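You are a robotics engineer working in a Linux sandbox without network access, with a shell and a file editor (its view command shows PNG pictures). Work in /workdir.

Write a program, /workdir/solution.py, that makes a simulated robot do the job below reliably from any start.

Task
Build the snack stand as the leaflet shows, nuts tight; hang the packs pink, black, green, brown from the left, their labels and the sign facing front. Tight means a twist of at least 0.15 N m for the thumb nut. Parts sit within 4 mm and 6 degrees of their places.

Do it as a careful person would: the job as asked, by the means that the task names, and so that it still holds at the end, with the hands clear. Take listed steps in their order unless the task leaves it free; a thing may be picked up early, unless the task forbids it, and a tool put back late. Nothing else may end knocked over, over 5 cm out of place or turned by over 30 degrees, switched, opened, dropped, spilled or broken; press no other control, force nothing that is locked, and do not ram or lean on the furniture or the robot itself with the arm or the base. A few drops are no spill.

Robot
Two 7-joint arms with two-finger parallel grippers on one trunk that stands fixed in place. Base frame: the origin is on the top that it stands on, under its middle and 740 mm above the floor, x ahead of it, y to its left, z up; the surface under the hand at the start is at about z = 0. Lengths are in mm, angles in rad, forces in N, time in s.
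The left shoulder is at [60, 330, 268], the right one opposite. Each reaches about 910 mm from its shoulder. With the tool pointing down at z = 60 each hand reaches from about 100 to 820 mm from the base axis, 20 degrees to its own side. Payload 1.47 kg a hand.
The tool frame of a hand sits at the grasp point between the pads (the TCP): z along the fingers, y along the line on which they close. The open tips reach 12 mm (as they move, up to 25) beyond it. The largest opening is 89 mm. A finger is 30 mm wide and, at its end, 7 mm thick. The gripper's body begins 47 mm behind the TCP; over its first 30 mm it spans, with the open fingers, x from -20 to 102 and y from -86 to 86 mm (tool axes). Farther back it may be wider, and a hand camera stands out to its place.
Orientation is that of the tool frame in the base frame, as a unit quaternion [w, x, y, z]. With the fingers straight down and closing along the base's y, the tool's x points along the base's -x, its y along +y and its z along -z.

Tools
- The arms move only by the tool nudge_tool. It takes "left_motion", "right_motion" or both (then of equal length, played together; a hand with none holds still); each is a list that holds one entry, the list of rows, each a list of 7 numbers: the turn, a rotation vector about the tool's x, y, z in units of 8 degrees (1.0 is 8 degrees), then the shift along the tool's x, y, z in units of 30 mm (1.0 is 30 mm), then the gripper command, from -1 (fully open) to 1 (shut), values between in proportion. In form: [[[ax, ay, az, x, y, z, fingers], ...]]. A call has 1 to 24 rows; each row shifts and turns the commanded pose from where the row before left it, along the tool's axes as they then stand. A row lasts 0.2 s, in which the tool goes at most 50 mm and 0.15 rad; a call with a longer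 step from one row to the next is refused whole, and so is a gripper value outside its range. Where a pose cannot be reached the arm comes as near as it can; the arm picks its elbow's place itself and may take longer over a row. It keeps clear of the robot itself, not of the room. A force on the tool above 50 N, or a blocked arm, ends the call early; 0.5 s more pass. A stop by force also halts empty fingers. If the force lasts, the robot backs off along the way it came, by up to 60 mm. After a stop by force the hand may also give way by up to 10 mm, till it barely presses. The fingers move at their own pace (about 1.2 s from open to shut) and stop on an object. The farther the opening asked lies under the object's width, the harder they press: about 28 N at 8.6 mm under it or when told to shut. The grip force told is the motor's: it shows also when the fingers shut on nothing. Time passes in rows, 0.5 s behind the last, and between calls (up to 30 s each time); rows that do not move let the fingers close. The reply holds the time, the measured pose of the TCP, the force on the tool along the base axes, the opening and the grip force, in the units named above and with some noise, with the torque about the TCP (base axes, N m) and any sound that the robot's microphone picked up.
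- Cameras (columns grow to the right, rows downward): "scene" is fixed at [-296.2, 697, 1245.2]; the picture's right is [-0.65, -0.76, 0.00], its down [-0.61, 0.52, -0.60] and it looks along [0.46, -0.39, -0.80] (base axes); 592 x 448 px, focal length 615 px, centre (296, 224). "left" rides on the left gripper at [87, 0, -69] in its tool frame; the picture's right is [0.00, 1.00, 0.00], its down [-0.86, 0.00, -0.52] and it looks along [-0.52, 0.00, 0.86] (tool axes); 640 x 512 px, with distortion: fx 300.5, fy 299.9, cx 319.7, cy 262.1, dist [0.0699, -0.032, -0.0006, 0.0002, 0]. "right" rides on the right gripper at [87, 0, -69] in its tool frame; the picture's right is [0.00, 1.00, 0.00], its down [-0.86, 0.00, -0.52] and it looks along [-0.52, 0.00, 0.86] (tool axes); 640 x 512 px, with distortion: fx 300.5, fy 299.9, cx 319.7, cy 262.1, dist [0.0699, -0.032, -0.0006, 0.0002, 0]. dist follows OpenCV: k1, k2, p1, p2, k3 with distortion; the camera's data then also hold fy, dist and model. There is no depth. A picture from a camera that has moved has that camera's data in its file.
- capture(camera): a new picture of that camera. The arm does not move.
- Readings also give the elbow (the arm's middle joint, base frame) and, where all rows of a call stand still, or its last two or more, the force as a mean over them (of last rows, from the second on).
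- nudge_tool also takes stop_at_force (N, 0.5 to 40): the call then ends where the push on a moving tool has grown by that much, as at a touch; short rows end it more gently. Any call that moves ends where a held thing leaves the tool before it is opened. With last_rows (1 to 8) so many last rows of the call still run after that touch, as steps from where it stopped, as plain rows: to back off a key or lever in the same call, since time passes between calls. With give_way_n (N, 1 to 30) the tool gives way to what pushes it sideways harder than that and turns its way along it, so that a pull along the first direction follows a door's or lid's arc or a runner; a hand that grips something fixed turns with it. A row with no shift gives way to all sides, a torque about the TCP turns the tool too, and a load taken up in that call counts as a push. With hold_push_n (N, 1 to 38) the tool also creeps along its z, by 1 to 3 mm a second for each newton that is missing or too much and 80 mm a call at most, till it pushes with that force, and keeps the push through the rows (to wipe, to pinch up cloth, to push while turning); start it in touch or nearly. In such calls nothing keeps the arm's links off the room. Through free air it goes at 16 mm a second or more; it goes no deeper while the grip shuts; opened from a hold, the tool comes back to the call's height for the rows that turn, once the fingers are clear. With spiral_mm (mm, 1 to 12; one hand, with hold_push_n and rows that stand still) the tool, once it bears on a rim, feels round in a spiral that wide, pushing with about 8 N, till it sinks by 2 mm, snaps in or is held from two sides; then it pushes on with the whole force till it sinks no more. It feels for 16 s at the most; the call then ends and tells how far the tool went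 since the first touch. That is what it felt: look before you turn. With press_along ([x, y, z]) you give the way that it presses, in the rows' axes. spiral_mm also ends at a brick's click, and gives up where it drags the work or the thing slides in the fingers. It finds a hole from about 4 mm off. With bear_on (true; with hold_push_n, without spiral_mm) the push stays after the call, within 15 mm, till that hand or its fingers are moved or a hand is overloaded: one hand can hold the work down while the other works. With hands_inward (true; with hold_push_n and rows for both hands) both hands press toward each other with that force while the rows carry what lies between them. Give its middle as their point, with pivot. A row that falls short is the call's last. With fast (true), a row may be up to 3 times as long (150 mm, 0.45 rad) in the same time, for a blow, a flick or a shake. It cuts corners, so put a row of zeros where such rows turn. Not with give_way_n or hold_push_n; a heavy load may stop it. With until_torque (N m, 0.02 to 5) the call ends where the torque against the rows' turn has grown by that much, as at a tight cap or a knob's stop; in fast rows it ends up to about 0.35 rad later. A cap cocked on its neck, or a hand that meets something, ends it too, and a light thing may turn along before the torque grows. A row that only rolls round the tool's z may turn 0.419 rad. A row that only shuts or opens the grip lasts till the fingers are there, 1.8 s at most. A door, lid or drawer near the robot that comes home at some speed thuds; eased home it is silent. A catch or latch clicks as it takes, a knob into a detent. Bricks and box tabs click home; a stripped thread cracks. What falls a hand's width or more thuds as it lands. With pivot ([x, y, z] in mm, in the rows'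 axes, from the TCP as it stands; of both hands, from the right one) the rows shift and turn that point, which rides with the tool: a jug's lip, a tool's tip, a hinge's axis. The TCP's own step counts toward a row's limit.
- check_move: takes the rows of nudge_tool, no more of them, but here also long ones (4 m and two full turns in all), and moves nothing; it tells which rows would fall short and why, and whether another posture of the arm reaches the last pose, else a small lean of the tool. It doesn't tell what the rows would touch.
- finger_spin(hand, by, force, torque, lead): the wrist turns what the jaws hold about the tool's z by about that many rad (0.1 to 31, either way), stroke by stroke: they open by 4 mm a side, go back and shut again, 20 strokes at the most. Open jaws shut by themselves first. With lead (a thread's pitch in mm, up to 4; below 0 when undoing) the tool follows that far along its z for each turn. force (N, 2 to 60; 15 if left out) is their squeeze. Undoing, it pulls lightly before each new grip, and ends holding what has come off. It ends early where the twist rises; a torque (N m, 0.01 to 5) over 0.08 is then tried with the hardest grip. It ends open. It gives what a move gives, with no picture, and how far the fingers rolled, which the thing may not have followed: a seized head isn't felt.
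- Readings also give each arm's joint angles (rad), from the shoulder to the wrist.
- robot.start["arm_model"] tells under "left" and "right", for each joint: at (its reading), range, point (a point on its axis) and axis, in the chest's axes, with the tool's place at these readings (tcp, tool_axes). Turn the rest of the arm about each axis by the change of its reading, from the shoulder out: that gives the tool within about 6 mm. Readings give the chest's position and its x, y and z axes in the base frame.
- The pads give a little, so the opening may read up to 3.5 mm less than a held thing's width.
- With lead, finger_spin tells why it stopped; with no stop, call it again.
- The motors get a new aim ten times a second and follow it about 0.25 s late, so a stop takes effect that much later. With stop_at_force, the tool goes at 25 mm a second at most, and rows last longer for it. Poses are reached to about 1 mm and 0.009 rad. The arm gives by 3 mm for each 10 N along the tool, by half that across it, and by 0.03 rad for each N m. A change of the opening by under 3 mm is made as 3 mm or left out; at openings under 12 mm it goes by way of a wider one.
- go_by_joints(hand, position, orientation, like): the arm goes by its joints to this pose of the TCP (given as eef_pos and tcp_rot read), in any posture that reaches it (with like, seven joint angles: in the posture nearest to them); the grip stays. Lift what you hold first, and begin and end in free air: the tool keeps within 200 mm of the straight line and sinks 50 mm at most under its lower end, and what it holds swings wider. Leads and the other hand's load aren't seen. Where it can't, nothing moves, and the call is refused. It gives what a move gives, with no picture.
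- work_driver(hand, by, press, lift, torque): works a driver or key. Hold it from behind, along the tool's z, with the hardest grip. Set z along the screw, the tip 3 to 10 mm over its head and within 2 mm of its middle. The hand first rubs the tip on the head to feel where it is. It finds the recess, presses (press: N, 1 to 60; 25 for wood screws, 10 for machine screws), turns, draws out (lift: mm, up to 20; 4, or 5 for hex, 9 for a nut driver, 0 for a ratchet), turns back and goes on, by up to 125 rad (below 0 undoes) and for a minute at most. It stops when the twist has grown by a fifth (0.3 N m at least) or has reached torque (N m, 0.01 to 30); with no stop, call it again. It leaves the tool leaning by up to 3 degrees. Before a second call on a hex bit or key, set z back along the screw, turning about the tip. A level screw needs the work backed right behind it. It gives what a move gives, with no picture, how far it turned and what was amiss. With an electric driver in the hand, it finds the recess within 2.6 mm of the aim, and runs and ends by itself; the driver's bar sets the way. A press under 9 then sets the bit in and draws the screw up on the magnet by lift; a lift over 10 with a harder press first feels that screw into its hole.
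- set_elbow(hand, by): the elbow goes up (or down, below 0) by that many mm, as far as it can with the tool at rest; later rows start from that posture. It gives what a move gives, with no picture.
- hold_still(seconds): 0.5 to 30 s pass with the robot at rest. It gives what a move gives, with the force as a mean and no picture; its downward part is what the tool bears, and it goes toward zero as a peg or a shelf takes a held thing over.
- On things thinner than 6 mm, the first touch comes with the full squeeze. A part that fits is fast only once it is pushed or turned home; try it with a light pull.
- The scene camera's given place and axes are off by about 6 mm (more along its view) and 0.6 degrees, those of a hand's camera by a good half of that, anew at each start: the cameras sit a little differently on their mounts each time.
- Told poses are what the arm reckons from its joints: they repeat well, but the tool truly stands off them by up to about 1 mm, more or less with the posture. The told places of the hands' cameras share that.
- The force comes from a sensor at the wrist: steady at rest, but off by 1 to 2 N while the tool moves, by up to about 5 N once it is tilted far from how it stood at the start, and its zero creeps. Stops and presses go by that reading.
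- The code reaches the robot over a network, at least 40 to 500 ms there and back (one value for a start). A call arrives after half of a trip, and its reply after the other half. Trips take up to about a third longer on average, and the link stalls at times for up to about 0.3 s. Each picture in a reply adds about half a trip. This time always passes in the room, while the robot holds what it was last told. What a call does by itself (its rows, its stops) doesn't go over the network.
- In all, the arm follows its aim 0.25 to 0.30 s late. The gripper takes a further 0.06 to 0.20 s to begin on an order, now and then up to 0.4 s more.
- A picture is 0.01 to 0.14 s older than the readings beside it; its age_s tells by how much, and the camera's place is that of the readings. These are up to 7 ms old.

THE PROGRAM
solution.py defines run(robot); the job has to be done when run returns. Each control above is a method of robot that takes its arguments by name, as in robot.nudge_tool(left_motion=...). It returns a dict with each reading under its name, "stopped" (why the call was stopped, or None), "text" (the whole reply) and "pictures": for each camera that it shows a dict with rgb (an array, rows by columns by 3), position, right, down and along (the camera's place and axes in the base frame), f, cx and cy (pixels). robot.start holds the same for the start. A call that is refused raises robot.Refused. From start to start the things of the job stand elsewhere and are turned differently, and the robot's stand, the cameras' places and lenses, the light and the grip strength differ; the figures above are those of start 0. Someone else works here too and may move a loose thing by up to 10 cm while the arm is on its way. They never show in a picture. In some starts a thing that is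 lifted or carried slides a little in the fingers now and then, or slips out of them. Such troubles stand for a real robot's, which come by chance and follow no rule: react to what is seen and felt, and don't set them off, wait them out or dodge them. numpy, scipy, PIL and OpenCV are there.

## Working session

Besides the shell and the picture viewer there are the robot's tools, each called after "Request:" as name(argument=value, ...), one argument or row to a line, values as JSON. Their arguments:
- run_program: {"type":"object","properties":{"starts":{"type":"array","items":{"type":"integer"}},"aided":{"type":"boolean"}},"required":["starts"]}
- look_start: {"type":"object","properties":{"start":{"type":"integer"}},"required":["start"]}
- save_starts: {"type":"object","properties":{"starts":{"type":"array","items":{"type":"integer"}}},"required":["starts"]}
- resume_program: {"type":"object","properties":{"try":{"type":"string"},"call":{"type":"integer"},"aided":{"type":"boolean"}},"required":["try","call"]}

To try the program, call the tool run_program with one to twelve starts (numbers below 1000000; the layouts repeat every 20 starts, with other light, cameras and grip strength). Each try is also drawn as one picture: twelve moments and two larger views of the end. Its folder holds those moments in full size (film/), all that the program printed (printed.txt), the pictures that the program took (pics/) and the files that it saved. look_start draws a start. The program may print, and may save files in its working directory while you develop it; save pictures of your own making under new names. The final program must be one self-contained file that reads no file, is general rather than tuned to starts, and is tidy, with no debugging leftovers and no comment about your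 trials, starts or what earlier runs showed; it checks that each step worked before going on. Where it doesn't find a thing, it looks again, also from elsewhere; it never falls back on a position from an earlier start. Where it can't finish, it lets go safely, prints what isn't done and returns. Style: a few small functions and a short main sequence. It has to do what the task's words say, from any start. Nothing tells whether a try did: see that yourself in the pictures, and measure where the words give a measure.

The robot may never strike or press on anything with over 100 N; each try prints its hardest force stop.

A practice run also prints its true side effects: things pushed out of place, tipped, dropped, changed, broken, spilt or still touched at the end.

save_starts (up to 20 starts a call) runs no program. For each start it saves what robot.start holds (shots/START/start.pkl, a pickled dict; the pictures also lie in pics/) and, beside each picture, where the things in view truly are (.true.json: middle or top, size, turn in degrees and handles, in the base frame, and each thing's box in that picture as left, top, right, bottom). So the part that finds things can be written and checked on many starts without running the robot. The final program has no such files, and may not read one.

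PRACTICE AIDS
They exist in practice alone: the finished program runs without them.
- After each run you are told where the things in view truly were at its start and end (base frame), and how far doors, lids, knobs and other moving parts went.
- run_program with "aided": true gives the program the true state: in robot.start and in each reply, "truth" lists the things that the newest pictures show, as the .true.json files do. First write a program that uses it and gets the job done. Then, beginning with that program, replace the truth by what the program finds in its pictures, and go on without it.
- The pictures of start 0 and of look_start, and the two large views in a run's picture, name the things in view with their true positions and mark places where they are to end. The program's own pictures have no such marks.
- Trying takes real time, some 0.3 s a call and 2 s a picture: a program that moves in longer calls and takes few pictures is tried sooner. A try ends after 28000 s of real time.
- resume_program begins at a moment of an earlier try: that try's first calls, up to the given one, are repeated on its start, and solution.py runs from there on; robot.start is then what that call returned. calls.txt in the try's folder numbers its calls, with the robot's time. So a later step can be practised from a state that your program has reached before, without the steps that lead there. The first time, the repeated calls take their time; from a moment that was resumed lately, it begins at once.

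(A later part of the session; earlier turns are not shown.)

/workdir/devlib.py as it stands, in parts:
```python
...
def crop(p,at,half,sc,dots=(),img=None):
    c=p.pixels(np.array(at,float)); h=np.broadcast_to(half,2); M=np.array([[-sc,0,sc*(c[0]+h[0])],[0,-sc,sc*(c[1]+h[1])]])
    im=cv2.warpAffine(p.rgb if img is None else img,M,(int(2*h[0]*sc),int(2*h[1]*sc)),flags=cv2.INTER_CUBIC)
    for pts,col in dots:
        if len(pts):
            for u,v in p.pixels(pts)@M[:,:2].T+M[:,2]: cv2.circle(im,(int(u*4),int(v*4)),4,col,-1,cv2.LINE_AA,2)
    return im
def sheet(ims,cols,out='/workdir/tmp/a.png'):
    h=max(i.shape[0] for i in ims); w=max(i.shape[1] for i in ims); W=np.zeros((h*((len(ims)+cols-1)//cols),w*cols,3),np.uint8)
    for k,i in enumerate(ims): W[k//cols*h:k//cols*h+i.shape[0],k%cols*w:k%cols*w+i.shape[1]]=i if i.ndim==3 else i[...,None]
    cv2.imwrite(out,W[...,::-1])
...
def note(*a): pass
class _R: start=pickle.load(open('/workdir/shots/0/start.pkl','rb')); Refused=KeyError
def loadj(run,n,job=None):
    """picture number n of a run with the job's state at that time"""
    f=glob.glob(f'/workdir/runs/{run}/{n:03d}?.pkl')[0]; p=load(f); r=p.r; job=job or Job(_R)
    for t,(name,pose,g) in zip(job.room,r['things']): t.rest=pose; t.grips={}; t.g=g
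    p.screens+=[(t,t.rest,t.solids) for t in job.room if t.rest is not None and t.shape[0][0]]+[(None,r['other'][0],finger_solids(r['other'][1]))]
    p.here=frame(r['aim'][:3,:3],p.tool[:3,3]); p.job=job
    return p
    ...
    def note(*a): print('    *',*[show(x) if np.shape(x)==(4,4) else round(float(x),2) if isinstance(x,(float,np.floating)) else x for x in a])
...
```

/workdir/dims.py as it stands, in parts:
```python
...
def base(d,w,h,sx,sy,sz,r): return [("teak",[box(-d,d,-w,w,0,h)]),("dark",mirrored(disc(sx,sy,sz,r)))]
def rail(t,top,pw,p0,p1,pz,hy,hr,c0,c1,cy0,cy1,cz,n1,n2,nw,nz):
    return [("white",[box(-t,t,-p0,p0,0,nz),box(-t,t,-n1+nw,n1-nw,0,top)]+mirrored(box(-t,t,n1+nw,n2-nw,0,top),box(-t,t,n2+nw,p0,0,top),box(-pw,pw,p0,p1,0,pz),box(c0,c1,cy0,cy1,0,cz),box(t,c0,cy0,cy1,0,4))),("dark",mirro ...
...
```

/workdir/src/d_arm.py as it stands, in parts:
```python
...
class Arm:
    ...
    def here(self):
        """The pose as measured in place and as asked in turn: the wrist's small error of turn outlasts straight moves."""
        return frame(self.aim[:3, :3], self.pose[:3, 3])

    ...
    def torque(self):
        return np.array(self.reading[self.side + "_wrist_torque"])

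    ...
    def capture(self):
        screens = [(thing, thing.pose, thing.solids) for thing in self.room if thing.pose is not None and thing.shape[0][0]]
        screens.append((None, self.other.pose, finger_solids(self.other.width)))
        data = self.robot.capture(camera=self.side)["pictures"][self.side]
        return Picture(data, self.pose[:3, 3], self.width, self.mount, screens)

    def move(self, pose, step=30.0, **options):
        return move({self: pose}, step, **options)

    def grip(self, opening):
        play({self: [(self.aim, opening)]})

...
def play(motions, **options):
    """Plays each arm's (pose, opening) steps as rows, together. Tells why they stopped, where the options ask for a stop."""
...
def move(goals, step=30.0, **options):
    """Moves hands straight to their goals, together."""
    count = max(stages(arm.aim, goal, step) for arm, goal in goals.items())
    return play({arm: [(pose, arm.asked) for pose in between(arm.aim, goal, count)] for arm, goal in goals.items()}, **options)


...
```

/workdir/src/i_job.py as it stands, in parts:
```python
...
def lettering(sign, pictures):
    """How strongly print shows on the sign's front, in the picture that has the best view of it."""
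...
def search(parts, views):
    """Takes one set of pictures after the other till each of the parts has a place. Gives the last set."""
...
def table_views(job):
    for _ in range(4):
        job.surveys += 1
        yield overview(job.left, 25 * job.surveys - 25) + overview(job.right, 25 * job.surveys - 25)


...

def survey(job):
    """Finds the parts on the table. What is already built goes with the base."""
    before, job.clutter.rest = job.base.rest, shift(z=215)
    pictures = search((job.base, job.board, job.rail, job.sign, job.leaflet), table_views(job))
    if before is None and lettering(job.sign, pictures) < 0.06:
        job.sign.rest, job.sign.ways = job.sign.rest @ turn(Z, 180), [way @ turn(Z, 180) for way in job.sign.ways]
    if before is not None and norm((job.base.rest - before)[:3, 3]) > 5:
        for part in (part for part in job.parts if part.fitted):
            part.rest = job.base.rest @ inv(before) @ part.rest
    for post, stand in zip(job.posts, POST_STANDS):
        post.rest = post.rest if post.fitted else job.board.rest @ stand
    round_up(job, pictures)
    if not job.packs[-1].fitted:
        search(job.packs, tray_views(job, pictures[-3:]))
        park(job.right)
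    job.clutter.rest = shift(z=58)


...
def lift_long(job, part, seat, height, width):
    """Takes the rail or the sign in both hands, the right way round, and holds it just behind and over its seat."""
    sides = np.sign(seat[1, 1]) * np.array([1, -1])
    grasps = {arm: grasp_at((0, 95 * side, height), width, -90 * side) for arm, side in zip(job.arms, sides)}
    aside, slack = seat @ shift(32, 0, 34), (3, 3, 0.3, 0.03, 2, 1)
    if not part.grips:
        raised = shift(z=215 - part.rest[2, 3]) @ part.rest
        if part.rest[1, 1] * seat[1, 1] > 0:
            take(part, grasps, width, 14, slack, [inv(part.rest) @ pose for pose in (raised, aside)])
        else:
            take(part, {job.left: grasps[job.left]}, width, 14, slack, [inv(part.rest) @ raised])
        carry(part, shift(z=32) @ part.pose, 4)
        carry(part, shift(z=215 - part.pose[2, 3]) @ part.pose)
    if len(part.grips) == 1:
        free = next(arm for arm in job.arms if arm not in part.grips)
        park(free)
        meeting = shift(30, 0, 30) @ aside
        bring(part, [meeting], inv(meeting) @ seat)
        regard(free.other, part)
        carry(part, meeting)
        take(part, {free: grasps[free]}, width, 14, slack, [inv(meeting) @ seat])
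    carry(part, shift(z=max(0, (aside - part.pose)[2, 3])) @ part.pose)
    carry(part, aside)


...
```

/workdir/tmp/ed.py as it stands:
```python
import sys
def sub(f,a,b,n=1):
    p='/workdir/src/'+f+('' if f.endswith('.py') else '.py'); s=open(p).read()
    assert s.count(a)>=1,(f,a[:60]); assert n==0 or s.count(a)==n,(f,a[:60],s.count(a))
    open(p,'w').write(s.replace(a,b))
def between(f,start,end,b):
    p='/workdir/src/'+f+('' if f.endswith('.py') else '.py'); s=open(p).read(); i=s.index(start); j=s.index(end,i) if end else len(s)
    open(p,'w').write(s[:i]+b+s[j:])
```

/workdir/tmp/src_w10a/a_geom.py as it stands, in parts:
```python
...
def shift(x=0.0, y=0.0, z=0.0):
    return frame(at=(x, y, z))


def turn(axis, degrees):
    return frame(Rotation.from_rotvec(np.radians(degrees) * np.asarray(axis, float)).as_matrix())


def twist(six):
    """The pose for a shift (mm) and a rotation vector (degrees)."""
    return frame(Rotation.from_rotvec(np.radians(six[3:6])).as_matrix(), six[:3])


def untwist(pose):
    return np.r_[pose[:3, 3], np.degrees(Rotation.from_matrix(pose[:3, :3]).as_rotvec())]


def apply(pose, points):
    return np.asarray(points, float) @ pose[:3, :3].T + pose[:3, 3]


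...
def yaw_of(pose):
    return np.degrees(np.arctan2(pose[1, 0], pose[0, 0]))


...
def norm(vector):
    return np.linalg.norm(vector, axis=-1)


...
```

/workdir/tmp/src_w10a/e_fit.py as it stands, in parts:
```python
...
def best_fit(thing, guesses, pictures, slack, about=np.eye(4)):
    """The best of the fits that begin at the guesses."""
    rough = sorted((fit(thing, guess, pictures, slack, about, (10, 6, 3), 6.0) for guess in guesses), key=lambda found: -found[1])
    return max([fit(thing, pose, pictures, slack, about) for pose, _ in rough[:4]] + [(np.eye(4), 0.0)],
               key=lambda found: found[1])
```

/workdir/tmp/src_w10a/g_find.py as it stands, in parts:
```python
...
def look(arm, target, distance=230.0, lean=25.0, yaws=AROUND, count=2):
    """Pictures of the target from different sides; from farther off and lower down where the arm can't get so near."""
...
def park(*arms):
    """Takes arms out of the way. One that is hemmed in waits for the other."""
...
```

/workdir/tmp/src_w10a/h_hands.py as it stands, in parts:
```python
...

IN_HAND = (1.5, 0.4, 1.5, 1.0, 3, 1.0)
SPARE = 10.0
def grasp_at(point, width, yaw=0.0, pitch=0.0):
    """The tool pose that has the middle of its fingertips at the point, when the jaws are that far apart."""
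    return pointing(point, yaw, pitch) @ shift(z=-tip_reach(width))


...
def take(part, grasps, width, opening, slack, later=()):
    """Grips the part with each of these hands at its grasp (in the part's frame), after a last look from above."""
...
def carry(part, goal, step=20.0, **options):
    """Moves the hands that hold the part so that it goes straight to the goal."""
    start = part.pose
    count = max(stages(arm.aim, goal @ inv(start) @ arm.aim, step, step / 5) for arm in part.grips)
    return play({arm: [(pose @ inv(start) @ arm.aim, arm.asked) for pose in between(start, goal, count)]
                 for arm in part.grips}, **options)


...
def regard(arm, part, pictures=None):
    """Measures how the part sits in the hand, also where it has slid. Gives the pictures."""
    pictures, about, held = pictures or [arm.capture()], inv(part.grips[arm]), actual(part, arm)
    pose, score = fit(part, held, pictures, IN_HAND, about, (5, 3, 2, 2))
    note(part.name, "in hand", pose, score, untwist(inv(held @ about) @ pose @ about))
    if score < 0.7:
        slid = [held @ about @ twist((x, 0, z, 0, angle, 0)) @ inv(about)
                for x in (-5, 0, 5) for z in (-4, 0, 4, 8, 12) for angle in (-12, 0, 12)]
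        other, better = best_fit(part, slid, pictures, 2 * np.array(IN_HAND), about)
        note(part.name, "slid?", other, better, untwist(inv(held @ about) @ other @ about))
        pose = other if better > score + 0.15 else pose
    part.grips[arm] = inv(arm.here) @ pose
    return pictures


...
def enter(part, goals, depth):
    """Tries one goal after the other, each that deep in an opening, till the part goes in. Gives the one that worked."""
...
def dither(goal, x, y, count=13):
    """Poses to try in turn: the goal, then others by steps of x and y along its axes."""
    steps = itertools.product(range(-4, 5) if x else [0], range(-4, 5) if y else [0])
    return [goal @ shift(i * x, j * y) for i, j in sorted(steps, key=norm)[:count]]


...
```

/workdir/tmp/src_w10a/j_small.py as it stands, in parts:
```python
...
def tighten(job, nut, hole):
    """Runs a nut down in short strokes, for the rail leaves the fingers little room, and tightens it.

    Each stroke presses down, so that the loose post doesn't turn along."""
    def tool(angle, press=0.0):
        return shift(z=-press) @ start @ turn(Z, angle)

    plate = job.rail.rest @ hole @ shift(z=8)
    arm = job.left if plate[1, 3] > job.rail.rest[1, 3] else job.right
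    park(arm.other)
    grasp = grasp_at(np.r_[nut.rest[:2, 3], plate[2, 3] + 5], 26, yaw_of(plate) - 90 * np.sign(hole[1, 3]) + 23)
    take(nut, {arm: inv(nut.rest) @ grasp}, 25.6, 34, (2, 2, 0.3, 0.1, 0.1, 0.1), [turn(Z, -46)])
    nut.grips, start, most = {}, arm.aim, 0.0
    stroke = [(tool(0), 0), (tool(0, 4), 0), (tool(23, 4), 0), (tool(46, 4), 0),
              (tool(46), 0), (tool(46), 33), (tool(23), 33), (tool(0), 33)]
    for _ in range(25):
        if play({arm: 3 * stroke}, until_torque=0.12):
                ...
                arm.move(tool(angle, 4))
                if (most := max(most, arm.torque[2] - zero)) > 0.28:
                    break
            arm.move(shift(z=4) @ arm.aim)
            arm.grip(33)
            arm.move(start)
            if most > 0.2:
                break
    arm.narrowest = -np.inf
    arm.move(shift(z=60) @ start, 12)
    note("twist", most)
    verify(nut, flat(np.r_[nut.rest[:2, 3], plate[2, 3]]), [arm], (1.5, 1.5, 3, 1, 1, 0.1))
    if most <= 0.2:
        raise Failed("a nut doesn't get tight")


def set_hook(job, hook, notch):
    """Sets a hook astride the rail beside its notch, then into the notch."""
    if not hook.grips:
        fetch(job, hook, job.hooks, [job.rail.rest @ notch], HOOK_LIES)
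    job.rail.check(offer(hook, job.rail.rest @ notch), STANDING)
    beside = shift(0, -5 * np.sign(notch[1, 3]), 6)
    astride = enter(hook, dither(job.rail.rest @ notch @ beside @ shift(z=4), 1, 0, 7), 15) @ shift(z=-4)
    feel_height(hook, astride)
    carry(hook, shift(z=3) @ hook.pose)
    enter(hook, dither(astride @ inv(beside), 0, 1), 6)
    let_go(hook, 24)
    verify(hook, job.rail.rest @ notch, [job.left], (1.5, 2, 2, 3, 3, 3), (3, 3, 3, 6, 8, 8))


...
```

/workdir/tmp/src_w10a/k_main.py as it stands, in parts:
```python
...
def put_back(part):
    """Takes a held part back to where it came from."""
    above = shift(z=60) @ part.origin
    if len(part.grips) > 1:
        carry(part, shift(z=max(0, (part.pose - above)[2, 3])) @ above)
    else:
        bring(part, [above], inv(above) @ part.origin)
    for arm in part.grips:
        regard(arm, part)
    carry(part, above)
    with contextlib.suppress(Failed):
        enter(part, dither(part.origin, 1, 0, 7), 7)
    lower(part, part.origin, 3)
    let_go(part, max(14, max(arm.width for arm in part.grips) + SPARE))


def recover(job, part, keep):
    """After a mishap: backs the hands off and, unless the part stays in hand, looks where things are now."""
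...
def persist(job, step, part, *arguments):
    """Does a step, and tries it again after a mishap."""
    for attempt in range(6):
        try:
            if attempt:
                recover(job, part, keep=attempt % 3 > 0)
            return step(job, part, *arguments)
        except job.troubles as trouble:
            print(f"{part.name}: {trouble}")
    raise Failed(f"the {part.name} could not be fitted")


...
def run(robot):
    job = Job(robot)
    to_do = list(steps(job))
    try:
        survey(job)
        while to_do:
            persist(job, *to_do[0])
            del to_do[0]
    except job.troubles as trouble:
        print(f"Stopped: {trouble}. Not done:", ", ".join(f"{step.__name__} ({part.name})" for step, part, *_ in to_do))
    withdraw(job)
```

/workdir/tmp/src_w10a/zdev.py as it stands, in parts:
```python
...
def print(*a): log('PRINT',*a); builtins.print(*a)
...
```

```bash
cd /workdir && cat > tmp/t1.py <<'E'
from devlib import *
def allfits(run,n,name,side):
    p=loadj(run,n); j=p.job
    part=[t for t in j.room if t.name==name and getattr(t,'g',None)][0]
    about=inv(part.g[side]); held=part.rest if side!=p.r['side'] else p.here@part.g[side]
    pose,score=fit(part,held,[p],IN_HAND,about,(5,3,2,2)); print(run,n,name,'first',round(score,2),untwist(inv(held@about)@pose@about))
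    res=[]
    for x in (-5,0,5):
      for z in (-4,0,4,8,12):
        for a in (-12,0,12):
            g=held@about@twist((x,0,z,0,a,0))@inv(about)
            r,s0=fit(part,g,[p],2*np.array(IN_HAND),about,(10,6,3),6.0); r,s=fit(part,r,[p],2*np.array(IN_HAND),about)
            res.append((s,s0,(x,z,a),untwist(inv(held@about)@r@about)))
    res.sort(key=lambda r:-r[0])
    for r in res[:5]+[r for r in res if r[2]==(0,0,0)]: print('   ',round(r[0],2),round(r[1],2),r[2],r[3])
allfits('034_start194',508,'sign','left')
allfits('034_start194',518,'sign','left')
allfits('032_start147',62,'post','left')
allfits('033_start177',51,'post','left')
E
./py tmp/t1.py
```

```text
034_start194 508 sign first 0.62 [ 0.28  0.14 -0.38  1.41  0.43 -0.09]
    0.81 0.77 (5, 4, 12) [10.92  0.64  2.92  1.98  2.04 -0.02]
    0.81 0.77 (5, 12, 12) [ 9.39  0.97 10.2   2.31  0.93  0.02]
    0.81 0.78 (0, 12, 0) [-1.98  1.04 12.09  2.38  0.86  0.03]
    0.81 0.78 (5, 8, 12) [ 9.96  0.74  5.79  2.07  1.88 -0.01]
    0.81 0.78 (-5, 12, 0) [-2.51  0.97 10.99  2.31  1.28  0.01]
    0.8 0.77 (0, 0, 0) [-1.01  0.67  1.97  2.03  1.18 -0.  ]
034_start194 518 sign first 0.72 [ 0.8  -0.1   0.09 -0.66 -0.41  0.46]
    0.72 0.68 (0, 12, -12) [ 1.26  0.54 11.65 -0.22 -1.99  0.49]
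    0.72 0.68 (0, 8, -12) [ 1.84  0.34  7.92 -0.36 -1.65  0.48]
    0.72 0.68 (-5, 12, 0) [ 1.09  0.42 10.17 -0.32 -1.38  0.48]
    0.72 0.69 (5, 12, -12) [ 1.85  0.56 11.52 -0.19 -2.26  0.49]
    0.72 0.69 (5, 0, 0) [ 2.57  0.01  1.33 -0.57 -1.47  0.45]
    0.72 0.7 (0, 0, 0) [ 1.8  -0.08  0.46 -0.64 -0.99  0.45]
032_start147 62 post first 0.62 [-0.5  -0.21  0.18 -0.06  2.03  0.06]
    0.88 0.84 (0, 12, 0) [ 0.2  -0.02 16.35  0.02 -0.04  0.58]
    0.88 0.42 (0, 12, 12) [-0.21 -0.01 16.72  0.02  0.05  0.47]
    0.87 0.83 (5, 8, 0) [ 0.48 -0.03 16.08  0.02 -0.09  0.49]
    0.87 0.67 (0, 12, -12) [ 0.39 -0.03 16.17  0.03 -0.08  0.14]
    0.87 0.69 (5, 12, -12) [ 0.46 -0.03 16.1   0.03 -0.09  0.  ]
    0.62 0.62 (0, 0, 0) [-1.66 -0.31  0.98 -0.12  2.34  0.67]
033_start177 51 post first 0.66 [-0.33 -0.03  0.95  0.11  2.03  0.05]
    0.84 0.8 (0, 12, 0) [ 0.75 -0.02 15.    0.15  0.07  0.19]
    0.84 0.8 (0, 12, 12) [ 0.72 -0.02 15.02  0.15  0.08  0.14]
    0.84 0.74 (5, 12, -12) [ 0.8  -0.02 14.96  0.16  0.06  0.02]
    0.84 0.81 (5, 8, 0) [ 0.96 -0.02 14.81  0.15  0.03  0.1 ]
    0.82 0.59 (5, 8, -12) [ 1.05 -0.02 14.66  0.18 -0.64 -0.09]
    0.66 0.6 (0, 0, 0) [-2.18 -0.05  2.16  0.1   2.49  0.32]
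```

```bash
cd /workdir && W=200 ./lg 034_start194 "== s15" 2000 | grep -n "PRINT\|REFUSED\|\* [a-df-z]\|Trace\|Error" | cut -c1-220 | tail -32; W=200 ./lg 034_start194 "== s15" 2000 | grep -B8 "REFUSED" | head -30
```

```text
47: * rail check [226.9 -87.2 178.] y-176.8 z[0.014 0.] 0.7 [1.113 0.288 -0.284 -0.021 -0.412 0.021]
48: * rims [198.832 72.817 208.229] [213.633 -252.235 208.229] 325.39
121: * re-based [1.826 -2.39 0.143 -0.146 -0.318 0.306]
192: * re-based [-2.409 2.959 0.188 -0.087 -0.173 0.055]
210:PRINT sign: the sign doesn't go in
218: * sign in hand [175.1 -90.4 219.3] y-176.8 z[0.011 -0.004] 0.71 [0.282 0.007 -0.102 -0.184 0.203 0.02]
219: * rail check [228.6 -86.5 177.9] y-176.8 z[0.015 0.] 0.72 [-1.728 -0.582 -0.053 -0. -0.082 -0.003]
221: * sign in hand [176.8 -87.4 218.4] y-176.6 z[-0.03 0.02] 0.9 [0.184 -0.044 -1.391 0.203 -0.008 -0.19]
222: * rail check [228.3 -87.3 177.8] y-176.9 z[0.014 0.] 0.68 [0.39 0.797 -0.124 0.002 0.034 -0.034]
223: * rims [199.638 73.138 208.274] [214.777 -252.211 208.274] 325.7
233: * re-based [2.703 -1.722 0.109 -0.051 -0.04 -0.073]
332: * re-based [-3.557 2.854 0.238 0.134 0.282 -0.099]
368: * re-based [2.36 -3.216 0.17 -0.064 0.112 -0.152]
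379:PRINT sign: the sign doesn't go in
387: * sign in hand [176.3 -91.3 219.] y-176.8 z[0.02 -0.001] 0.67 [0.017 0.001 0.044 0.288 0.093 -0.105]
388: * sign slid? [176.3 -92.1 214.9] y-176.8 z[0.022 0.004] 0.67 [-0.177 0.251 4.618 0.459 -0.185 -0.086]
389: * rail check [227.6 -86.5 177.8] y-176.9 z[0.012 0.] 0.71 [0.587 -0.814 -0.025 -0.003 0.165 -0.009]
391: * sign in hand [178.2 -88.7 219.4] y-176.5 z[-0.027 0.021] 0.91 [0.652 -0.12 -0.953 0.023 -0.514 0.034]
392: * rail check [226.9 -87.3 177.8] y-176.9 z[0.01 -0.] 0.71 [0.757 0.744 -0.019 0.001 0.089 -0.005]
393: * rims [198.673 73.117 208.096] [212.997 -251.827 208.096] 325.26
487: * re-based [-4.398 2.608 0.292 -0.224 0.051 0.051]
500: * home -5.6
501:PRINT sign: the sign doesn't go home
506: * re-based [24.185 45.098 -0.302 1.055 -0.002 31.007]
507: * re-based [-46.711 45.423 -0.968 -0.289 0.718 28.95]
508: REFUSED nudge_tool [] [] row 1 steps farther than a row can; nothing moved
509:PRINT sign: row 1 steps farther than a row can; nothing moved
512: * re-based [1.873 -0.78 33.05 -0.109 -0.562 0.111]
513: * re-based [-1.018 1.082 31.37 -0.052 0.359 -0.004]
514:Traceback (most recent call last):
529: if n[0]>3: raise RuntimeError('dev: 3 failures')
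531:RuntimeError: dev: 3 failures
 * home -5.6
PRINT sign: the sign doesn't go home
 #708 l nudge12 t1560.2 p[201.1 6.5 332.5] y-87.0 z[0.025 -0.023] w3.5/25 F[-2.4 7.4 -1.3] M[0.25 -0.2 -0.16] saf12 
 #708 r nudge12 t1560.2 p[210.6 -181.6 317.3] y92.9 z[0.036 -0.006] w3.5/25 F[1.2 -7.6 0.6] M[0.04 0.07 -0.03] saf12 
 #709 l nudge24 t1564.4 p[201.6 -31.4 332.3] y-22.3 z[0.034 -0.003] w4.1/26 F[3.1 -0.6 -1.6] M[0.06 -0.18 0.79] left hand out of reach, approached as far as the arm can: row 17 (row 17: the arm would 
 #709 r nudge24 t1564.4 p[376.7 -99.3 319.4] y159.7 z[0.026 0.012] w4.1/26 F[-4.8 0.7 1.] M[0. 0.08 -0.61] left hand out of reach, approached as far as the arm can: row 17 (row 17: the arm would meet 
 * re-based [24.185 45.098 -0.302 1.055 -0.002 31.007]
 * re-based [-46.711 45.423 -0.968 -0.289 0.718 28.95]
 REFUSED nudge_tool [] [] row 1 steps farther than a row can; nothing moved
```

```bash
cd /workdir && cat > tmp/e1.py <<'E'
from ed import *
sub('h_hands','IN_HAND = (1.5, 0.4, 1.5, 1.0, 3, 1.0)','IN_HAND = np.array([1.5, 0.4, 1.5, 1.0, 3, 1.0])')
between('h_hands','        other, better = best_fit(part, slid','    part.grips[arm] = inv(arm.here) @ pose','''        near, fair = fit(part, held, pictures, 2 * IN_HAND, about)
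        far, best = best_fit(part, slid, pictures, 2 * IN_HAND, about)
        note(part.name, "slid?", far, fair, best, untwist(inv(held @ about) @ far @ about))
        if max(fair, best) > score + 0.15:
            pose = far if best > fair + 0.08 else near
''')
sub('k_main','''    above = shift(z=60) @ part.origin
    if len(part.grips) > 1:
        carry(''','''    if len(part.grips) > 1 and part.origin[:3, 0] @ part.pose[:3, 0] < 0:
        part.origin = part.origin @ turn(Z, 180)
    above = shift(z=60) @ part.origin
    if len(part.grips) > 1:
        carry(''')
between('i_job','    before, job.clutter.rest = job.base.rest','    if before is not None and norm(','''    before, sign, job.clutter.rest = job.base.rest, job.sign.rest, shift(z=215)
    pictures = search((job.base, job.board, job.rail, job.sign, job.leaflet), table_views(job))
    if lettering(job.sign, pictures) < 0.06 if sign is None else sign[:3, 0] @ job.sign.rest[:3, 0] < 0:
        job.sign.rest = job.sign.rest @ turn(Z, 180)
''')
sub('i_job','''        regard(free.other, part)
        carry(part, meeting)
''','''        regard(free.other, part, [free.other.capture()] + look(free, part.middle, 300, 45, (0, 180, 30, -30, 150, -150), 1))
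        park(free)
        carry(part, meeting)
''')
E
PYTHONPATH=tmp python tmp/e1.py; for r in 183 184; do W=210 ./lg 034_start$r "" 3000 | grep -B14 "was missed" | cut -c1-210; echo; done
```

```text
 #188 l nudge6 t466.2 p[300.8 139.3 275.9] y-64.6 z[-0.001 -0.002] w33.6/0 F[-0.2 0. -0.9] M[0.02 -0.03 0.01] 
 * twist 0.34
 #189 picture 189l
 * thumb nut check [299.9 140.1 185.] y-0.0 z[0.001 0.] 0.68 [0.166 0.15 -1.119 -0.02 0.067 -0.]
== s6 after call 189 t466.2 cpu93
-- step 6 tighten
 #190 l go_by t468.9 p[160. 330.4 600.] y-120.0 z[0.001 -0.002] w33.2/0 F[0. -0.3 -0.5] [0.4 -0.7 -0.1 1.3 -0.1 2.5 1.3] 
 #191 r nudge1 t470.2 p[159.8 -330.4 599.5] y119.7 z[-0.001 -0.002] w34.0/0 F[-0.1 0.1 -0.3] M[-0.01 -0.03 0.] 
 #192 r go_by t472.5 p[315.1 -240.1 259.7] y115.2 z[-0.003 0.002] w34.0/0 F[-0.2 0.1 -0.3] [0.3 -0.7 0. 2.6 0. 1.3 1.5] 
 #193 picture 193r
 * thumb nut check [315.6 -237.9 190.1] y62.4 z[-0.001 -0.] 0.6 [1.593 0.748 0.072 -0.001 0.001 0.]
 #194 r nudge5 t474.3 p[315.4 -237.6 240.2] y115.2 z[-0.003 0.002] w34.0/0 F[-0.2 -0.1 -0.4] M[0.02 -0.04 0.02] saf6 
 #195 r nudge9 t476.2 p[316.7 -237.6 232.] y115.1 z[0.008 0.009] w34.0/0 F[0.1 -0.4 1.9] M[0.05 -0.06 -0.01] saf6 stopped in row 6 (right hand): F
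 #196 r nudge3 t477.4 p[315.2 -237.7 259.5] y115.1 z[0.002 -0.004] w34.0/0 F[-0.3 -0.1 -0.3] M[0.03 -0.05 0.] 
PRINT thumb nut: the thumb nut was missed

 * round up hook [408. 244. 38.] [410.4 245.5 23.3] y-93.8 z[-0.188 -0.068] 0.5
 * round up hook [407. 350. 17.] [404.3 346.3 2.8] y52.0 z[0.176 0.24] 0.5
 * round up hook [279. 274. 20.] [278. 273.6 4.5] y-1.4 z[0.058 -0.008] 0.5
 * round up hook [377. 180. 12.] [374.7 194.5 8.7] y9.0 z[0.133 -0.967] 0.5
 #198 l nudge1 t468.4 p[444.1 -52.1 160.7] y0.1 z[0.156 0.002] w36.1/0 F[0.1 0.1 0.] M[-0.03 0.01 -0.01] 
 * plan seat 0 25.6 [444.2 -51. 26.4] y-169.8 z[0.005 0.001] [280.4 -260.3 218.6] y-106.7 z[-0.001 -0.001]
 #199 l nudge1 t469.5 p[444.1 -52.1 160.7] y0.1 z[0.156 0.002] w36.1/0 F[0.1 0.2 0.] M[-0.03 0. -0.01] 
 #200 l go_by t470.9 p[444.2 -51.6 158.3] y10.4 z[0.004 0.004] w36.1/0 F[0.1 0.2 0.1] [0.7 0.3 0.1 1.9 -0. 1. -2.2] 
 #201 l go_by t472.1 p[444.2 -50.8 97.9] y10.4 z[0.003 0.006] w36.1/0 F[0. 0.4 -0.3] [0.8 0.4 -0. 1.9 0. 0.8 -2.2] 
 #202 picture 202l
 * thumb nut check [446.5 -50.3 0.1] y-89.5 z[-0.003 -0.] 0.86 [-0.662 2.139 -0.003 -0.088 -0.061 0.315]
 #203 l nudge10 t475.4 p[446.2 -50.8 51.] y10.4 z[0.004 0.004] w36.1/0 F[0. 0.2 0.] M[-0.04 -0.02 -0.02] saf6 
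 #204 l nudge9 t478.3 p[446.9 -51.1 29.3] y10.4 z[0.004 0.004] w36.1/0 F[0.3 0.2 0.7] M[-0.03 -0.02 0.] saf6 stopped in row 9 (left hand): F
 #205 l nudge6 t480.4 p[446.2 -51.2 97.9] y10.4 z[0.006 0.005] w36.1/0 F[0.3 0. -0.1] M[-0.02 0.04 -0.02] 
PRINT thumb nut: the thumb nut was missed
```

```bash
cd /workdir && W=200 ./lg 034_start184 "" 3000 | grep -B62 "doesn't go in" | grep -v "nudge1 " | cut -c1-175
```

```text
 * round up hook [482. 276. 46.] [481.7 276.3 30.3] y117.4 z[0.011 -0.029] 0.69
 * round up hook [407. 350. 18.] [405. 347.3 3.] y52.0 z[0.145 0.207] 0.5
 * round up hook [279. 274. 20.] [278.5 273.9 4.4] y0.2 z[0.033 -0.014] 0.5
 * plan seat 0 14.6 [482.2 275.2 69.2] y-152.6 z[-0.011 0.029] [308.9 -28.5 219.8] y82.9 z[0.001 -0.002]
 #439 l go_by t1225.6 p[482.6 275.3 113.8] y27.3 z[-0.015 0.029] w24.3/0 F[0.5 -0.2 -0.1] [0.3 0. -0.2 2.3 -0. 0.8 -2.5] 
 #440 picture 440l
 * hook check [480.8 276.2 30.3] y117.5 z[-0.005 -0.017] 0.68 [0.314 0.842 -0.013 -0.496 1.018 0.182]
 #441 l nudge5 t1227.9 p[480.6 275.7 93.7] y27.3 z[0.003 0.021] w24.3/0 F[0.7 -0.3 0.1] M[0.06 0.09 0.] saf6 
 #442 l nudge9 t1230.5 p[480.8 275.6 68.3] y27.3 z[0.003 0.023] w24.3/0 F[0.5 -0.2 -0.2] M[0.04 0.05 -0.01] saf6 
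 #444 l nudge6 t1234.2 p[480.5 275.6 93.3] y27.5 z[0.005 0.02] w14.8/28 F[0.7 -0.4 -0.1] M[0.08 0.09 -0.01] 
 #446 l go_by t1242.2 p[305.7 -53.9 325.2] y-97.3 z[0.003 -0.] w14.8/27 F[0.6 -0.2 0.1] [0.8 -0.1 0.2 1.9 0. 1.4 2.4] UNLIKE [1. -0.1 0. 1.9 0. 1.4 2.4] 
 #447 l go_by t1243.4 p[305.7 -53.8 265.5] y-97.3 z[0.004 -0.002] w14.8/28 F[0.6 -0.2 -0.2] [0.8 -0.1 0.2 2. 0. 1.2 2.4] UNLIKE [1. -0.1 0. 2. 0. 1.2 2.4] 
 #448 picture 448l
 * hook in hand [306.1 -53. 225.3] y-5.5 z[0.003 0.014] 0.5 [1.362 0.316 1.266 0.155 -0.736 -1.557]
 * hook slid? [306. -53. 224.4] y-7.0 z[-0.008 -0.004] 0.62 [0.663 -0.063 2.079 -0.335 0.379 -0.077]
 * rail check [303.6 -72.2 177.9] y-7.1 z[-0. 0.001] 0.89 [0.066 -0.913 -0.253 0.016 0.03 -0.003]
 #450 l nudge24 t1251.4 p[308. -35.9 228.8] y-98.6 z[0.004 0.011] w14.8/29 F[0.6 -0.2 -0.1] M[0.02 0.07 -0.01] saf3.5 
 * enter -1.99
 #451 l nudge8 t1253.0 p[307.9 -35.9 228.8] y-98.6 z[0.004 0.011] w14.8/28 F[0.9 0. 0.6] M[0.02 0.09 -0.02] saf3 stopped in row 4 (left hand): F
 * felt 2.01
 #454 l nudge11 t1257.1 p[308.6 -30.8 228.8] y-98.6 z[0.004 0.011] w14.8/27 F[0.5 0.1 0.7] M[0.03 0.05 -0.01] saf3.5 stopped in row 6 (left hand): F
 * enter 6.01
 #457 l nudge11 t1261.3 p[308.7 -31.7 228.9] y-98.6 z[0.004 0.011] w14.8/28 F[0.4 -0.1 0.5] M[0.03 0.06 -0.01] saf3.5 stopped in row 7 (left hand): F
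 * enter 6.1
 #460 l nudge12 t1265.6 p[308.6 -29.9 228.7] y-98.6 z[0.004 0.011] w14.8/28 F[0.8 0. 0.7] M[0.04 0.09 -0.01] saf3.5 stopped in row 7 (left hand): F
 * enter 5.91
 #463 l nudge11 t1269.9 p[308.5 -32.8 228.8] y-98.6 z[0.004 0.011] w14.8/28 F[0.6 -0.1 0.6] M[0.03 0.07 0.] saf3.5 stopped in row 7 (left hand): F
 * enter 6.0
 #466 l nudge11 t1274.1 p[309.3 -28.6 228.5] y-98.6 z[0.004 0.011] w14.8/28 F[0.5 -0.3 0.6] M[0.06 0.07 0.] saf3.5 stopped in row 7 (left hand): F
 * enter 5.71
 #469 l nudge11 t1278.3 p[308.3 -34.1 228.8] y-98.6 z[0.004 0.011] w14.8/28 F[0.4 -0.1 0.6] M[0.02 0.05 -0.01] saf3.5 stopped in row 6 (left hand): F
 * enter 6.0
 #472 l nudge11 t1282.5 p[309.1 -27.9 228.4] y-98.6 z[0.004 0.011] w14.8/27 F[0.7 -0.3 0.2] M[0.09 0.09 0.] saf3.5 stopped in row 7 (left hand): F
 * enter 5.61
 #475 l nudge11 t1286.7 p[308.6 -34.7 228.9] y-98.6 z[0.004 0.011] w14.8/28 F[0.6 -0.4 0.7] M[0.05 0.09 -0.01] saf3.5 stopped in row 6 (left hand): F
 * enter 6.1
 #478 l nudge12 t1291.0 p[309.4 -26.6 228.7] y-98.6 z[0.004 0.011] w14.8/28 F[0.7 -0.2 0.5] M[0.04 0.1 -0.01] saf3.5 stopped in row 7 (left hand): F
 * enter 5.91
PRINT hook: the hook doesn't go in
```

```bash
cd /workdir && W=200 ./lg 034_start184 "doesn't go in" 22 | cut -c1-175; cat > tmp/t1.py <<'E'
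from devlib import *
ims=[]
for f in sorted(glob.glob('runs/034_start184/4[4-9]?l.pkl')):
    n=int(f[-8:-5])
    if n<440: continue
    p=loadj('034_start184',n); j=p.job
    print(n,[(t['name'],t['centre'],t.get('yaw'),t.get('tilt')) for t in p.r['truth'] if ('hook' in t['name'] and t['centre'][2]>150) or 'notched' in t['name']], apply(j.rail.rest,[0,43,0]))
    ims.append(crop(p,apply(p.tool,(0,0,30)),(90,70),3.5))
sheet(ims,2)
E
./py tmp/t1.py
```

```text
PRINT hook: the hook doesn't go in
 #480 l nudge12 t1295.3 p[308.7 -26.7 276.4] y-98.6 z[0.004 0.011] w14.8/28 F[0.6 -0.2 -0.3] M[0.04 0.07 -0.01] saf12 
 #481 l go_by t1296.8 p[304.3 -55.9 267.5] y-98.6 z[0.004 0.011] w14.8/28 F[0.5 -0.2 0.] [0.8 -0.1 0.2 2. 0. 1.2 2.4] UNLIKE [1. -0.1 0. 2. -0. 1.2 2.4] 
 #482 picture 482l
 * hook in hand [304.7 -54.3 226.4] y-8.0 z[-0.004 -0.023] 0.62 [-0.752 -0.225 -1.076 0.026 1.393 0.923]
 * hook slid? [304.7 -54.3 226.7] y-8.0 z[-0.011 -0.016] 0.63 [-0.435 -0.544 -1.43 -0.473 1.092 0.887]
 * rail check [303.7 -71.3 177.9] y-7.1 z[0.002 0.001] 0.89 [-0.017 0.872 -0.055 0.004 0.147 0.007]
 #483 l nudge2 t1299.3 p[308.8 -34.3 267.6] y-97.7 z[0.002 -0.011] w14.8/28 F[0.7 0. 0.1] M[0.01 0.07 -0.02] 
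 #484 l nudge24 t1304.9 p[308.1 -34.8 228.9] y-97.7 z[0.002 -0.011] w14.8/28 F[0.5 -0.1 -0.4] M[0.02 0.05 -0.02] saf3.5 
 * enter -2.76
 #485 l nudge8 t1306.5 p[308.5 -35. 228.7] y-97.7 z[0.002 -0.011] w14.8/28 F[0.6 -0.1 0.5] M[0.06 0.06 -0.02] saf3 stopped in row 4 (left hand): F
 * felt 1.04
 #486 l nudge1 t1307.5 p[308.5 -35. 232.1] y-97.7 z[0.002 -0.011] w14.8/28 F[0.6 -0.1 0.] M[0.02 0.09 -0.01] 
 #487 l nudge1 t1308.5 p[308.6 -29.8 231.1] y-97.7 z[0.002 -0.011] w14.8/28 F[0.6 -0.2 -0.3] M[0.04 0.07 -0.01] 
 #488 l nudge11 t1310.6 p[309.2 -30.5 228.6] y-97.7 z[0.002 -0.011] w14.8/28 F[0.6 -0.4 0.3] M[0.05 0.07 -0.01] saf3.5 stopped in row 7 (left hand): F
 * enter 5.91
 #489 l nudge1 t1311.6 p[308.6 -29.5 231.9] y-97.7 z[0.002 -0.011] w14.8/28 F[0.6 0. -0.2] M[0.01 0.07 0.] 
 #490 l nudge1 t1312.7 p[308.2 -31.4 231.4] y-97.7 z[0.002 -0.011] w14.8/28 F[0.4 -0.1 -0.2] M[0.02 0.04 0.] 
 #491 l nudge11 t1314.7 p[309.1 -31.4 228.6] y-97.7 z[0.002 -0.011] w14.8/28 F[0.5 0. 0.6] M[0.02 0.05 -0.02] saf3.5 stopped in row 6 (left hand): F
 * enter 5.9
 #492 l nudge1 t1315.7 p[308.3 -30.6 231.5] y-97.7 z[0.002 -0.011] w14.8/28 F[0.7 0. 0.] M[0.01 0.09 -0.02] 
 #493 l nudge1 t1316.7 p[308.8 -28.4 231.3] y-97.7 z[0.002 -0.011] w14.8/28 F[0.7 0. 0.] M[0.01 0.08 -0.01] 
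440 [('notched rail', [310.0, -73.0, 193.0], -97.0, 0), ('hook', [297.0, 59.0, 196.0], -98.0, 0)] [308.95 -28.58 178.1 ]
448 [('notched rail', [310.0, -73.0, 193.0], -97.0, 0), ('hook', [284.0, -51.0, 239.0], -97.0, 0), ('hook', [297.0, 59.0, 196.0], -98.0, 0)] [308.95 -28.58 178.1 ]
482 [('notched rail', [310.0, -73.0, 193.0], -97.0, 0), ('hook', [282.0, -52.0, 241.0], -99.0, 1), ('hook', [297.0, 58.0, 196.0], -97.0, 0)] [308.9  -29.5  177.86]
497 [('notched rail', [310.0, -73.0, 193.0], -97.0, 0), ('hook', [287.0, -26.0, 196.0], -98.0, 0), ('hook', [297.0, 58.0, 196.0], -97.0, 0)] [308.99 -28.63 177.8 ]
499 [('notched rail', [310.0, -73.0, 193.0], -97.0, 0), ('hook', [287.0, -26.0, 196.0], -98.0, 0), ('hook', [297.0, 58.0, 196.0], -97.0, 0)] [308.99 -28.63 177.8 ]
```

View /workdir/tmp/a.png

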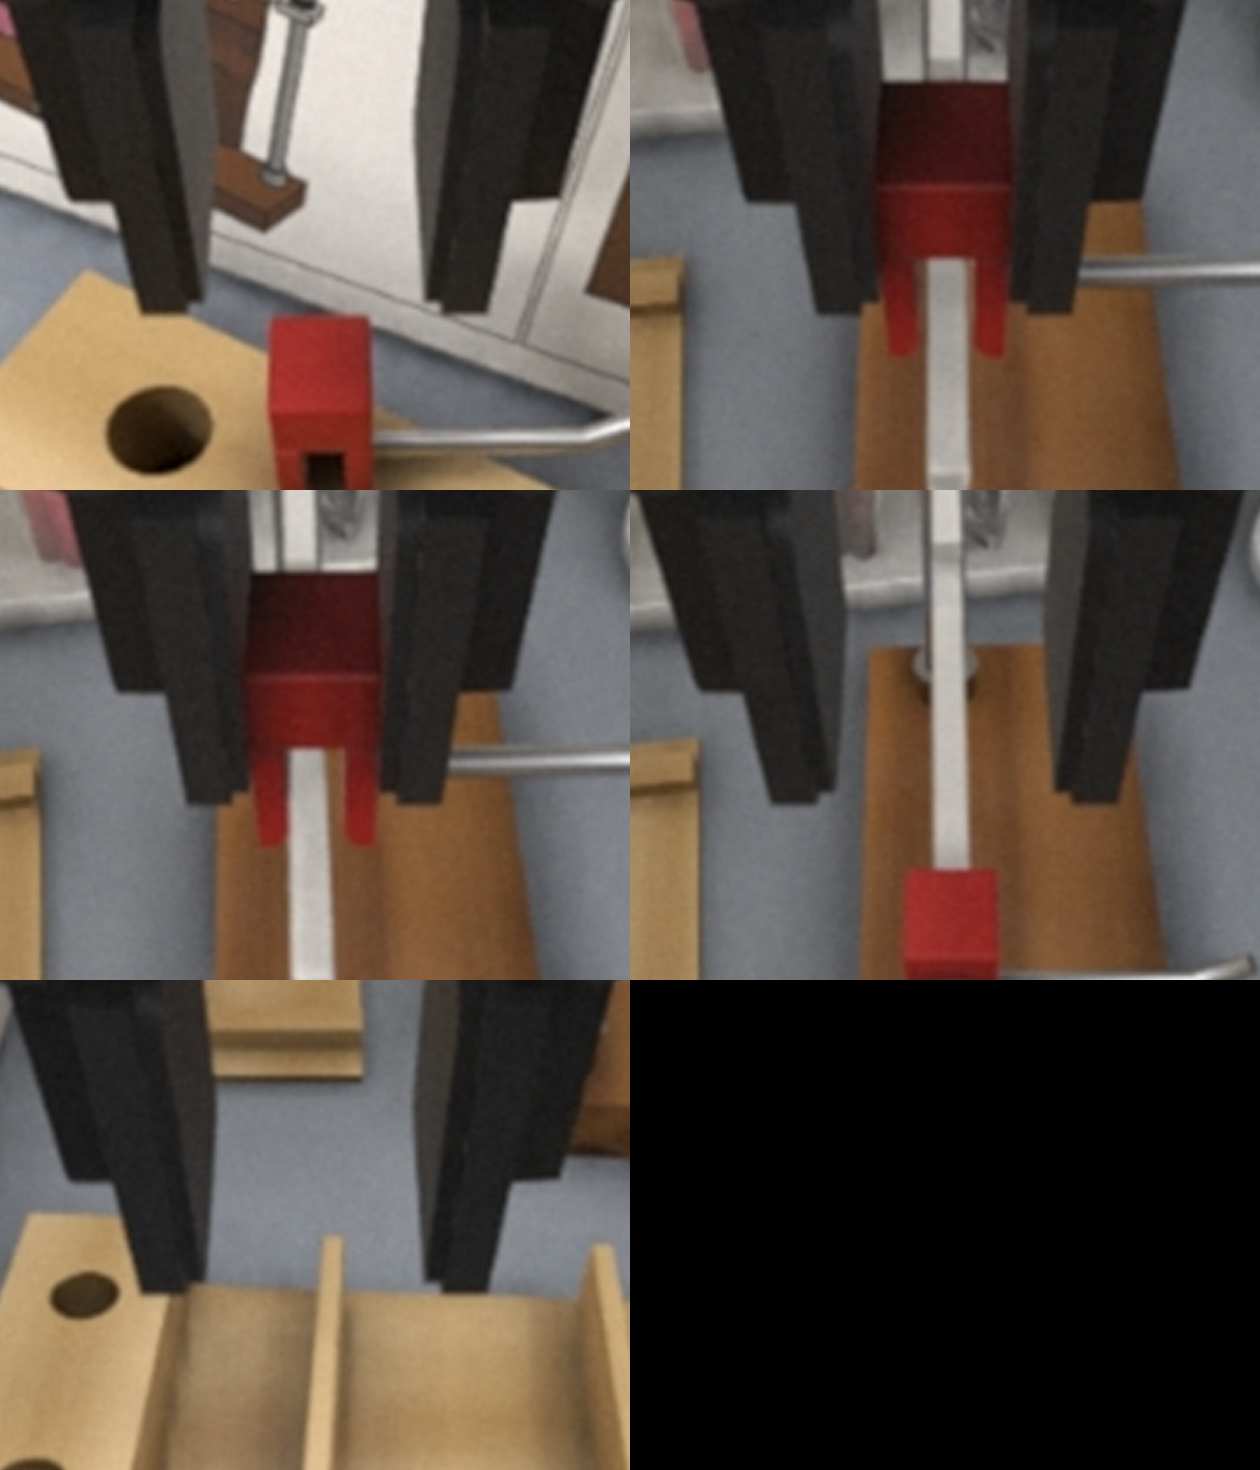

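```bash
cd /workdir && python - <<'E'
import glob,re
for d in sorted(glob.glob('runs/034_start*')):
    out=[]; cur=''
    for l in open(d+'/log.txt'):
        if l.startswith('-- step'): out.append(cur); cur=l.split()[2]+':'
        m=re.match(r'\s+\* enter (\S+)',l)
        if m: cur+='o' if float(m[1])<3 else 'x'
        if l.startswith('PRINT'): cur+='!'
    out.append(cur)
    print(d[-3:],' '.join(o for o in out if o[-1:]!=':'))
E
```

```text
181  0:o 1:o 2:oo 3:xo 4:xo 7:oo 8:oxxo 9:oxo 10:oo 12:! 15:ox
183  0:o 1:o 2:oo 3:o 4:xo 6:! 7:oo 8:oo 9:oo 10:oxo 15:oo
184  0:o 1:o 2:oo 3:o 4:!!!o 7:oo 8:oxxxxxxxxx!oxxo 9:oxxxxxo 10:oo 13:! 15:oo
185  0:o 1:!o 2:oo 3:o 4:o 7:oo 8:oxxo 9:oo 10:oxo 15:oxxo
189  0:o 1:o 2:oo 3:o 4:o 7:oxxxxxo 8:oxxxxo 9:oo 10:oxxo 15:oo
190  0:o 1:o 2:oo 3:o 4:o 7:oo 8:oxo 9:oo 10:oo 15:oo
193  0:o 1:o 2:oo 3:o 4:o 7:oxxo 8:oxxo 9:oxo 10:oo 15:oo
194  0:o 1:o 2:oo 3:o 4:o 7:oo 8:oxxo 9:oxo 10:oo 15:xoxxxxxxxxxxxxxxxxxxxxx!oxxxxxxxxxxxxxxxxxxxxx!oxxxxxxxxxxxxxo!!
195  0:o 1:o 2:oo 3:o 4:xxo 7:oo 8:oxxxo 9:oo 10:oo 15:oo
196  0:o 1:o 2:oo 3:o 4:o 7:oo 8:oo 9:oxxo 10:oxo 15:oo
198  0:o 1:o 2:oo 3:o 4:o 7:oo 8:oxxo 9:oo 10:oo 15:oo
199 
```

```bash
cd /workdir && cat > tmp/e1.py <<'E'
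from ed import *
sub('j_small','''    enter(hook, dither(astride @ inv(beside), 0, 1), 6)
''','''    enter(hook, [goal for y in (0, 0.5) for goal in dither(astride @ inv(beside) @ shift(y=y), 0, 1, 7)], 6)
''')
between('j_small','    plate = job.rail.rest @ hole @ shift(z=8)\n    arm = job.left if','    arm.narrowest = -np.inf\n    arm.move(shift(z=60)','''    def turn_back():
        arm.grip(33)
        arm.move(tool(-23))

    plate = job.rail.rest @ hole @ shift(z=8)
    arm = job.left if plate[1, 3] > job.rail.rest[1, 3] else job.right
    park(arm.other)
    grasp = grasp_at(np.r_[nut.rest[:2, 3], plate[2, 3] + 5], 26, yaw_of(plate) - 90 * np.sign(hole[1, 3]))
    take(nut, {arm: inv(nut.rest) @ grasp}, 25.6, 36, (2, 2, 0.3, 0.1, 0.1, 0.1), [turn(Z, 23), turn(Z, -23)])
    nut.grips, start, most = {}, arm.aim, 0.0
    stroke = [(tool(-23), 0), (tool(-23, 4), 0), (tool(0, 4), 0), (tool(23, 4), 0),
              (tool(23), 0), (tool(23), 33), (tool(0), 33), (tool(-23), 33)]
    turn_back()
    for _ in range(25):
        if play({arm: 3 * stroke}, until_torque=0.12):
            turn_back()
            zero = arm.torque[2]
            play({arm: stroke[:2]})
            for angle in range(-19, 23, 4):
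                arm.move(tool(angle, 4))
                if (most := max(most, arm.torque[2] - zero)) > 0.28:
                    break
            arm.move(shift(z=4) @ arm.aim)
            if most > 0.2:
                break
            turn_back()
    arm.grip(33)
    arm.move(start)
''')
sub('k_main','''                recover(job, part, keep=attempt % 3 > 0)
''','''                recover(job, part, keep=attempt % 3 > 0)
            elif not job.surveys:
                survey(job)
''')
sub('k_main','''        survey(job)
        while to_do:''','''        while to_do:''')
E
PYTHONPATH=tmp python tmp/e1.py; sed -n '/^def tighten/,/^def set_hook/p' src/j_small.py
```

```text
def tighten(job, nut, hole):
    """Runs a nut down in short strokes, for the rail leaves the fingers little room, and tightens it.

    Each stroke presses down, so that the loose post doesn't turn along."""
    def tool(angle, press=0.0):
        return shift(z=-press) @ start @ turn(Z, angle)

    def turn_back():
        arm.grip(33)
        arm.move(tool(-23))

    plate = job.rail.rest @ hole @ shift(z=8)
    arm = job.left if plate[1, 3] > job.rail.rest[1, 3] else job.right
    park(arm.other)
    grasp = grasp_at(np.r_[nut.rest[:2, 3], plate[2, 3] + 5], 26, yaw_of(plate) - 90 * np.sign(hole[1, 3]))
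    take(nut, {arm: inv(nut.rest) @ grasp}, 25.6, 36, (2, 2, 0.3, 0.1, 0.1, 0.1), [turn(Z, 23), turn(Z, -23)])
    nut.grips, start, most = {}, arm.aim, 0.0
    stroke = [(tool(-23), 0), (tool(-23, 4), 0), (tool(0, 4), 0), (tool(23, 4), 0),
              (tool(23), 0), (tool(23), 33), (tool(0), 33), (tool(-23), 33)]
    turn_back()
    for _ in range(25):
        if play({arm: 3 * stroke}, until_torque=0.12):
            turn_back()
            zero = arm.torque[2]
            play({arm: stroke[:2]})
            for angle in range(-19, 23, 4):
                arm.move(tool(angle, 4))
                if (most := max(most, arm.torque[2] - zero)) > 0.28:
                    break
            arm.move(shift(z=4) @ arm.aim)
            if most > 0.2:
                break
            turn_back()
    arm.grip(33)
    arm.move(start)
    arm.narrowest = -np.inf
    arm.move(shift(z=60) @ start, 12)
    note("twist", most)
    verify(nut, flat(np.r_[nut.rest[:2, 3], plate[2, 3]]), [arm], (1.5, 1.5, 3, 1, 1, 0.1))
    if most <= 0.2:
        raise Failed("a nut doesn't get tight")


def set_hook(job, hook, notch):
```

Request:
look_start(
  start=14,
)

```text
t: 0.0
left_eef_pos: [507.7, -24.2, 257.3]
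left_tcp_rot: [0.0, 0.0, 1.0, 0.0]
left_ft_force: [0.1, 0.1, 0.1]
left_wrist_torque: [-0.01, 0.02, 0.0]
left_grip_width: 88.7
left_gripper_force: 0.0
left_joint angles: [0.48, 0.337, 0.23, 1.532, -0.079, 1.281, -2.421]
left_elbow: [183.0, 252.0, 528.1]
right_eef_pos: [445.9, -422.0, 271.5]
right_tcp_rot: [0.0, -0.001, 1.0, 0.0]
right_ft_force: [-0.1, 0.0, 0.1]
right_wrist_torque: [0.0, -0.02, 0.0]
right_grip_width: 88.7
right_gripper_force: 0.1
right_joint angles: [-1.173, -0.412, 0.808, 2.183, 0.309, 1.265, 2.637]
right_elbow: [63.0, -238.0, 551.0]
chest position: [-0.2, -0.1, 268.0]
chest axes: [[1.0, 0.0004, 0.0], [-0.0004, 1.0, 0.0], [0.0, 0.0, 1.0]]
pictures: runs/035_start14/pics/000_scene.png, runs/035_start14/pics/000_right.png, runs/035_start14/pics/000_left.png
```

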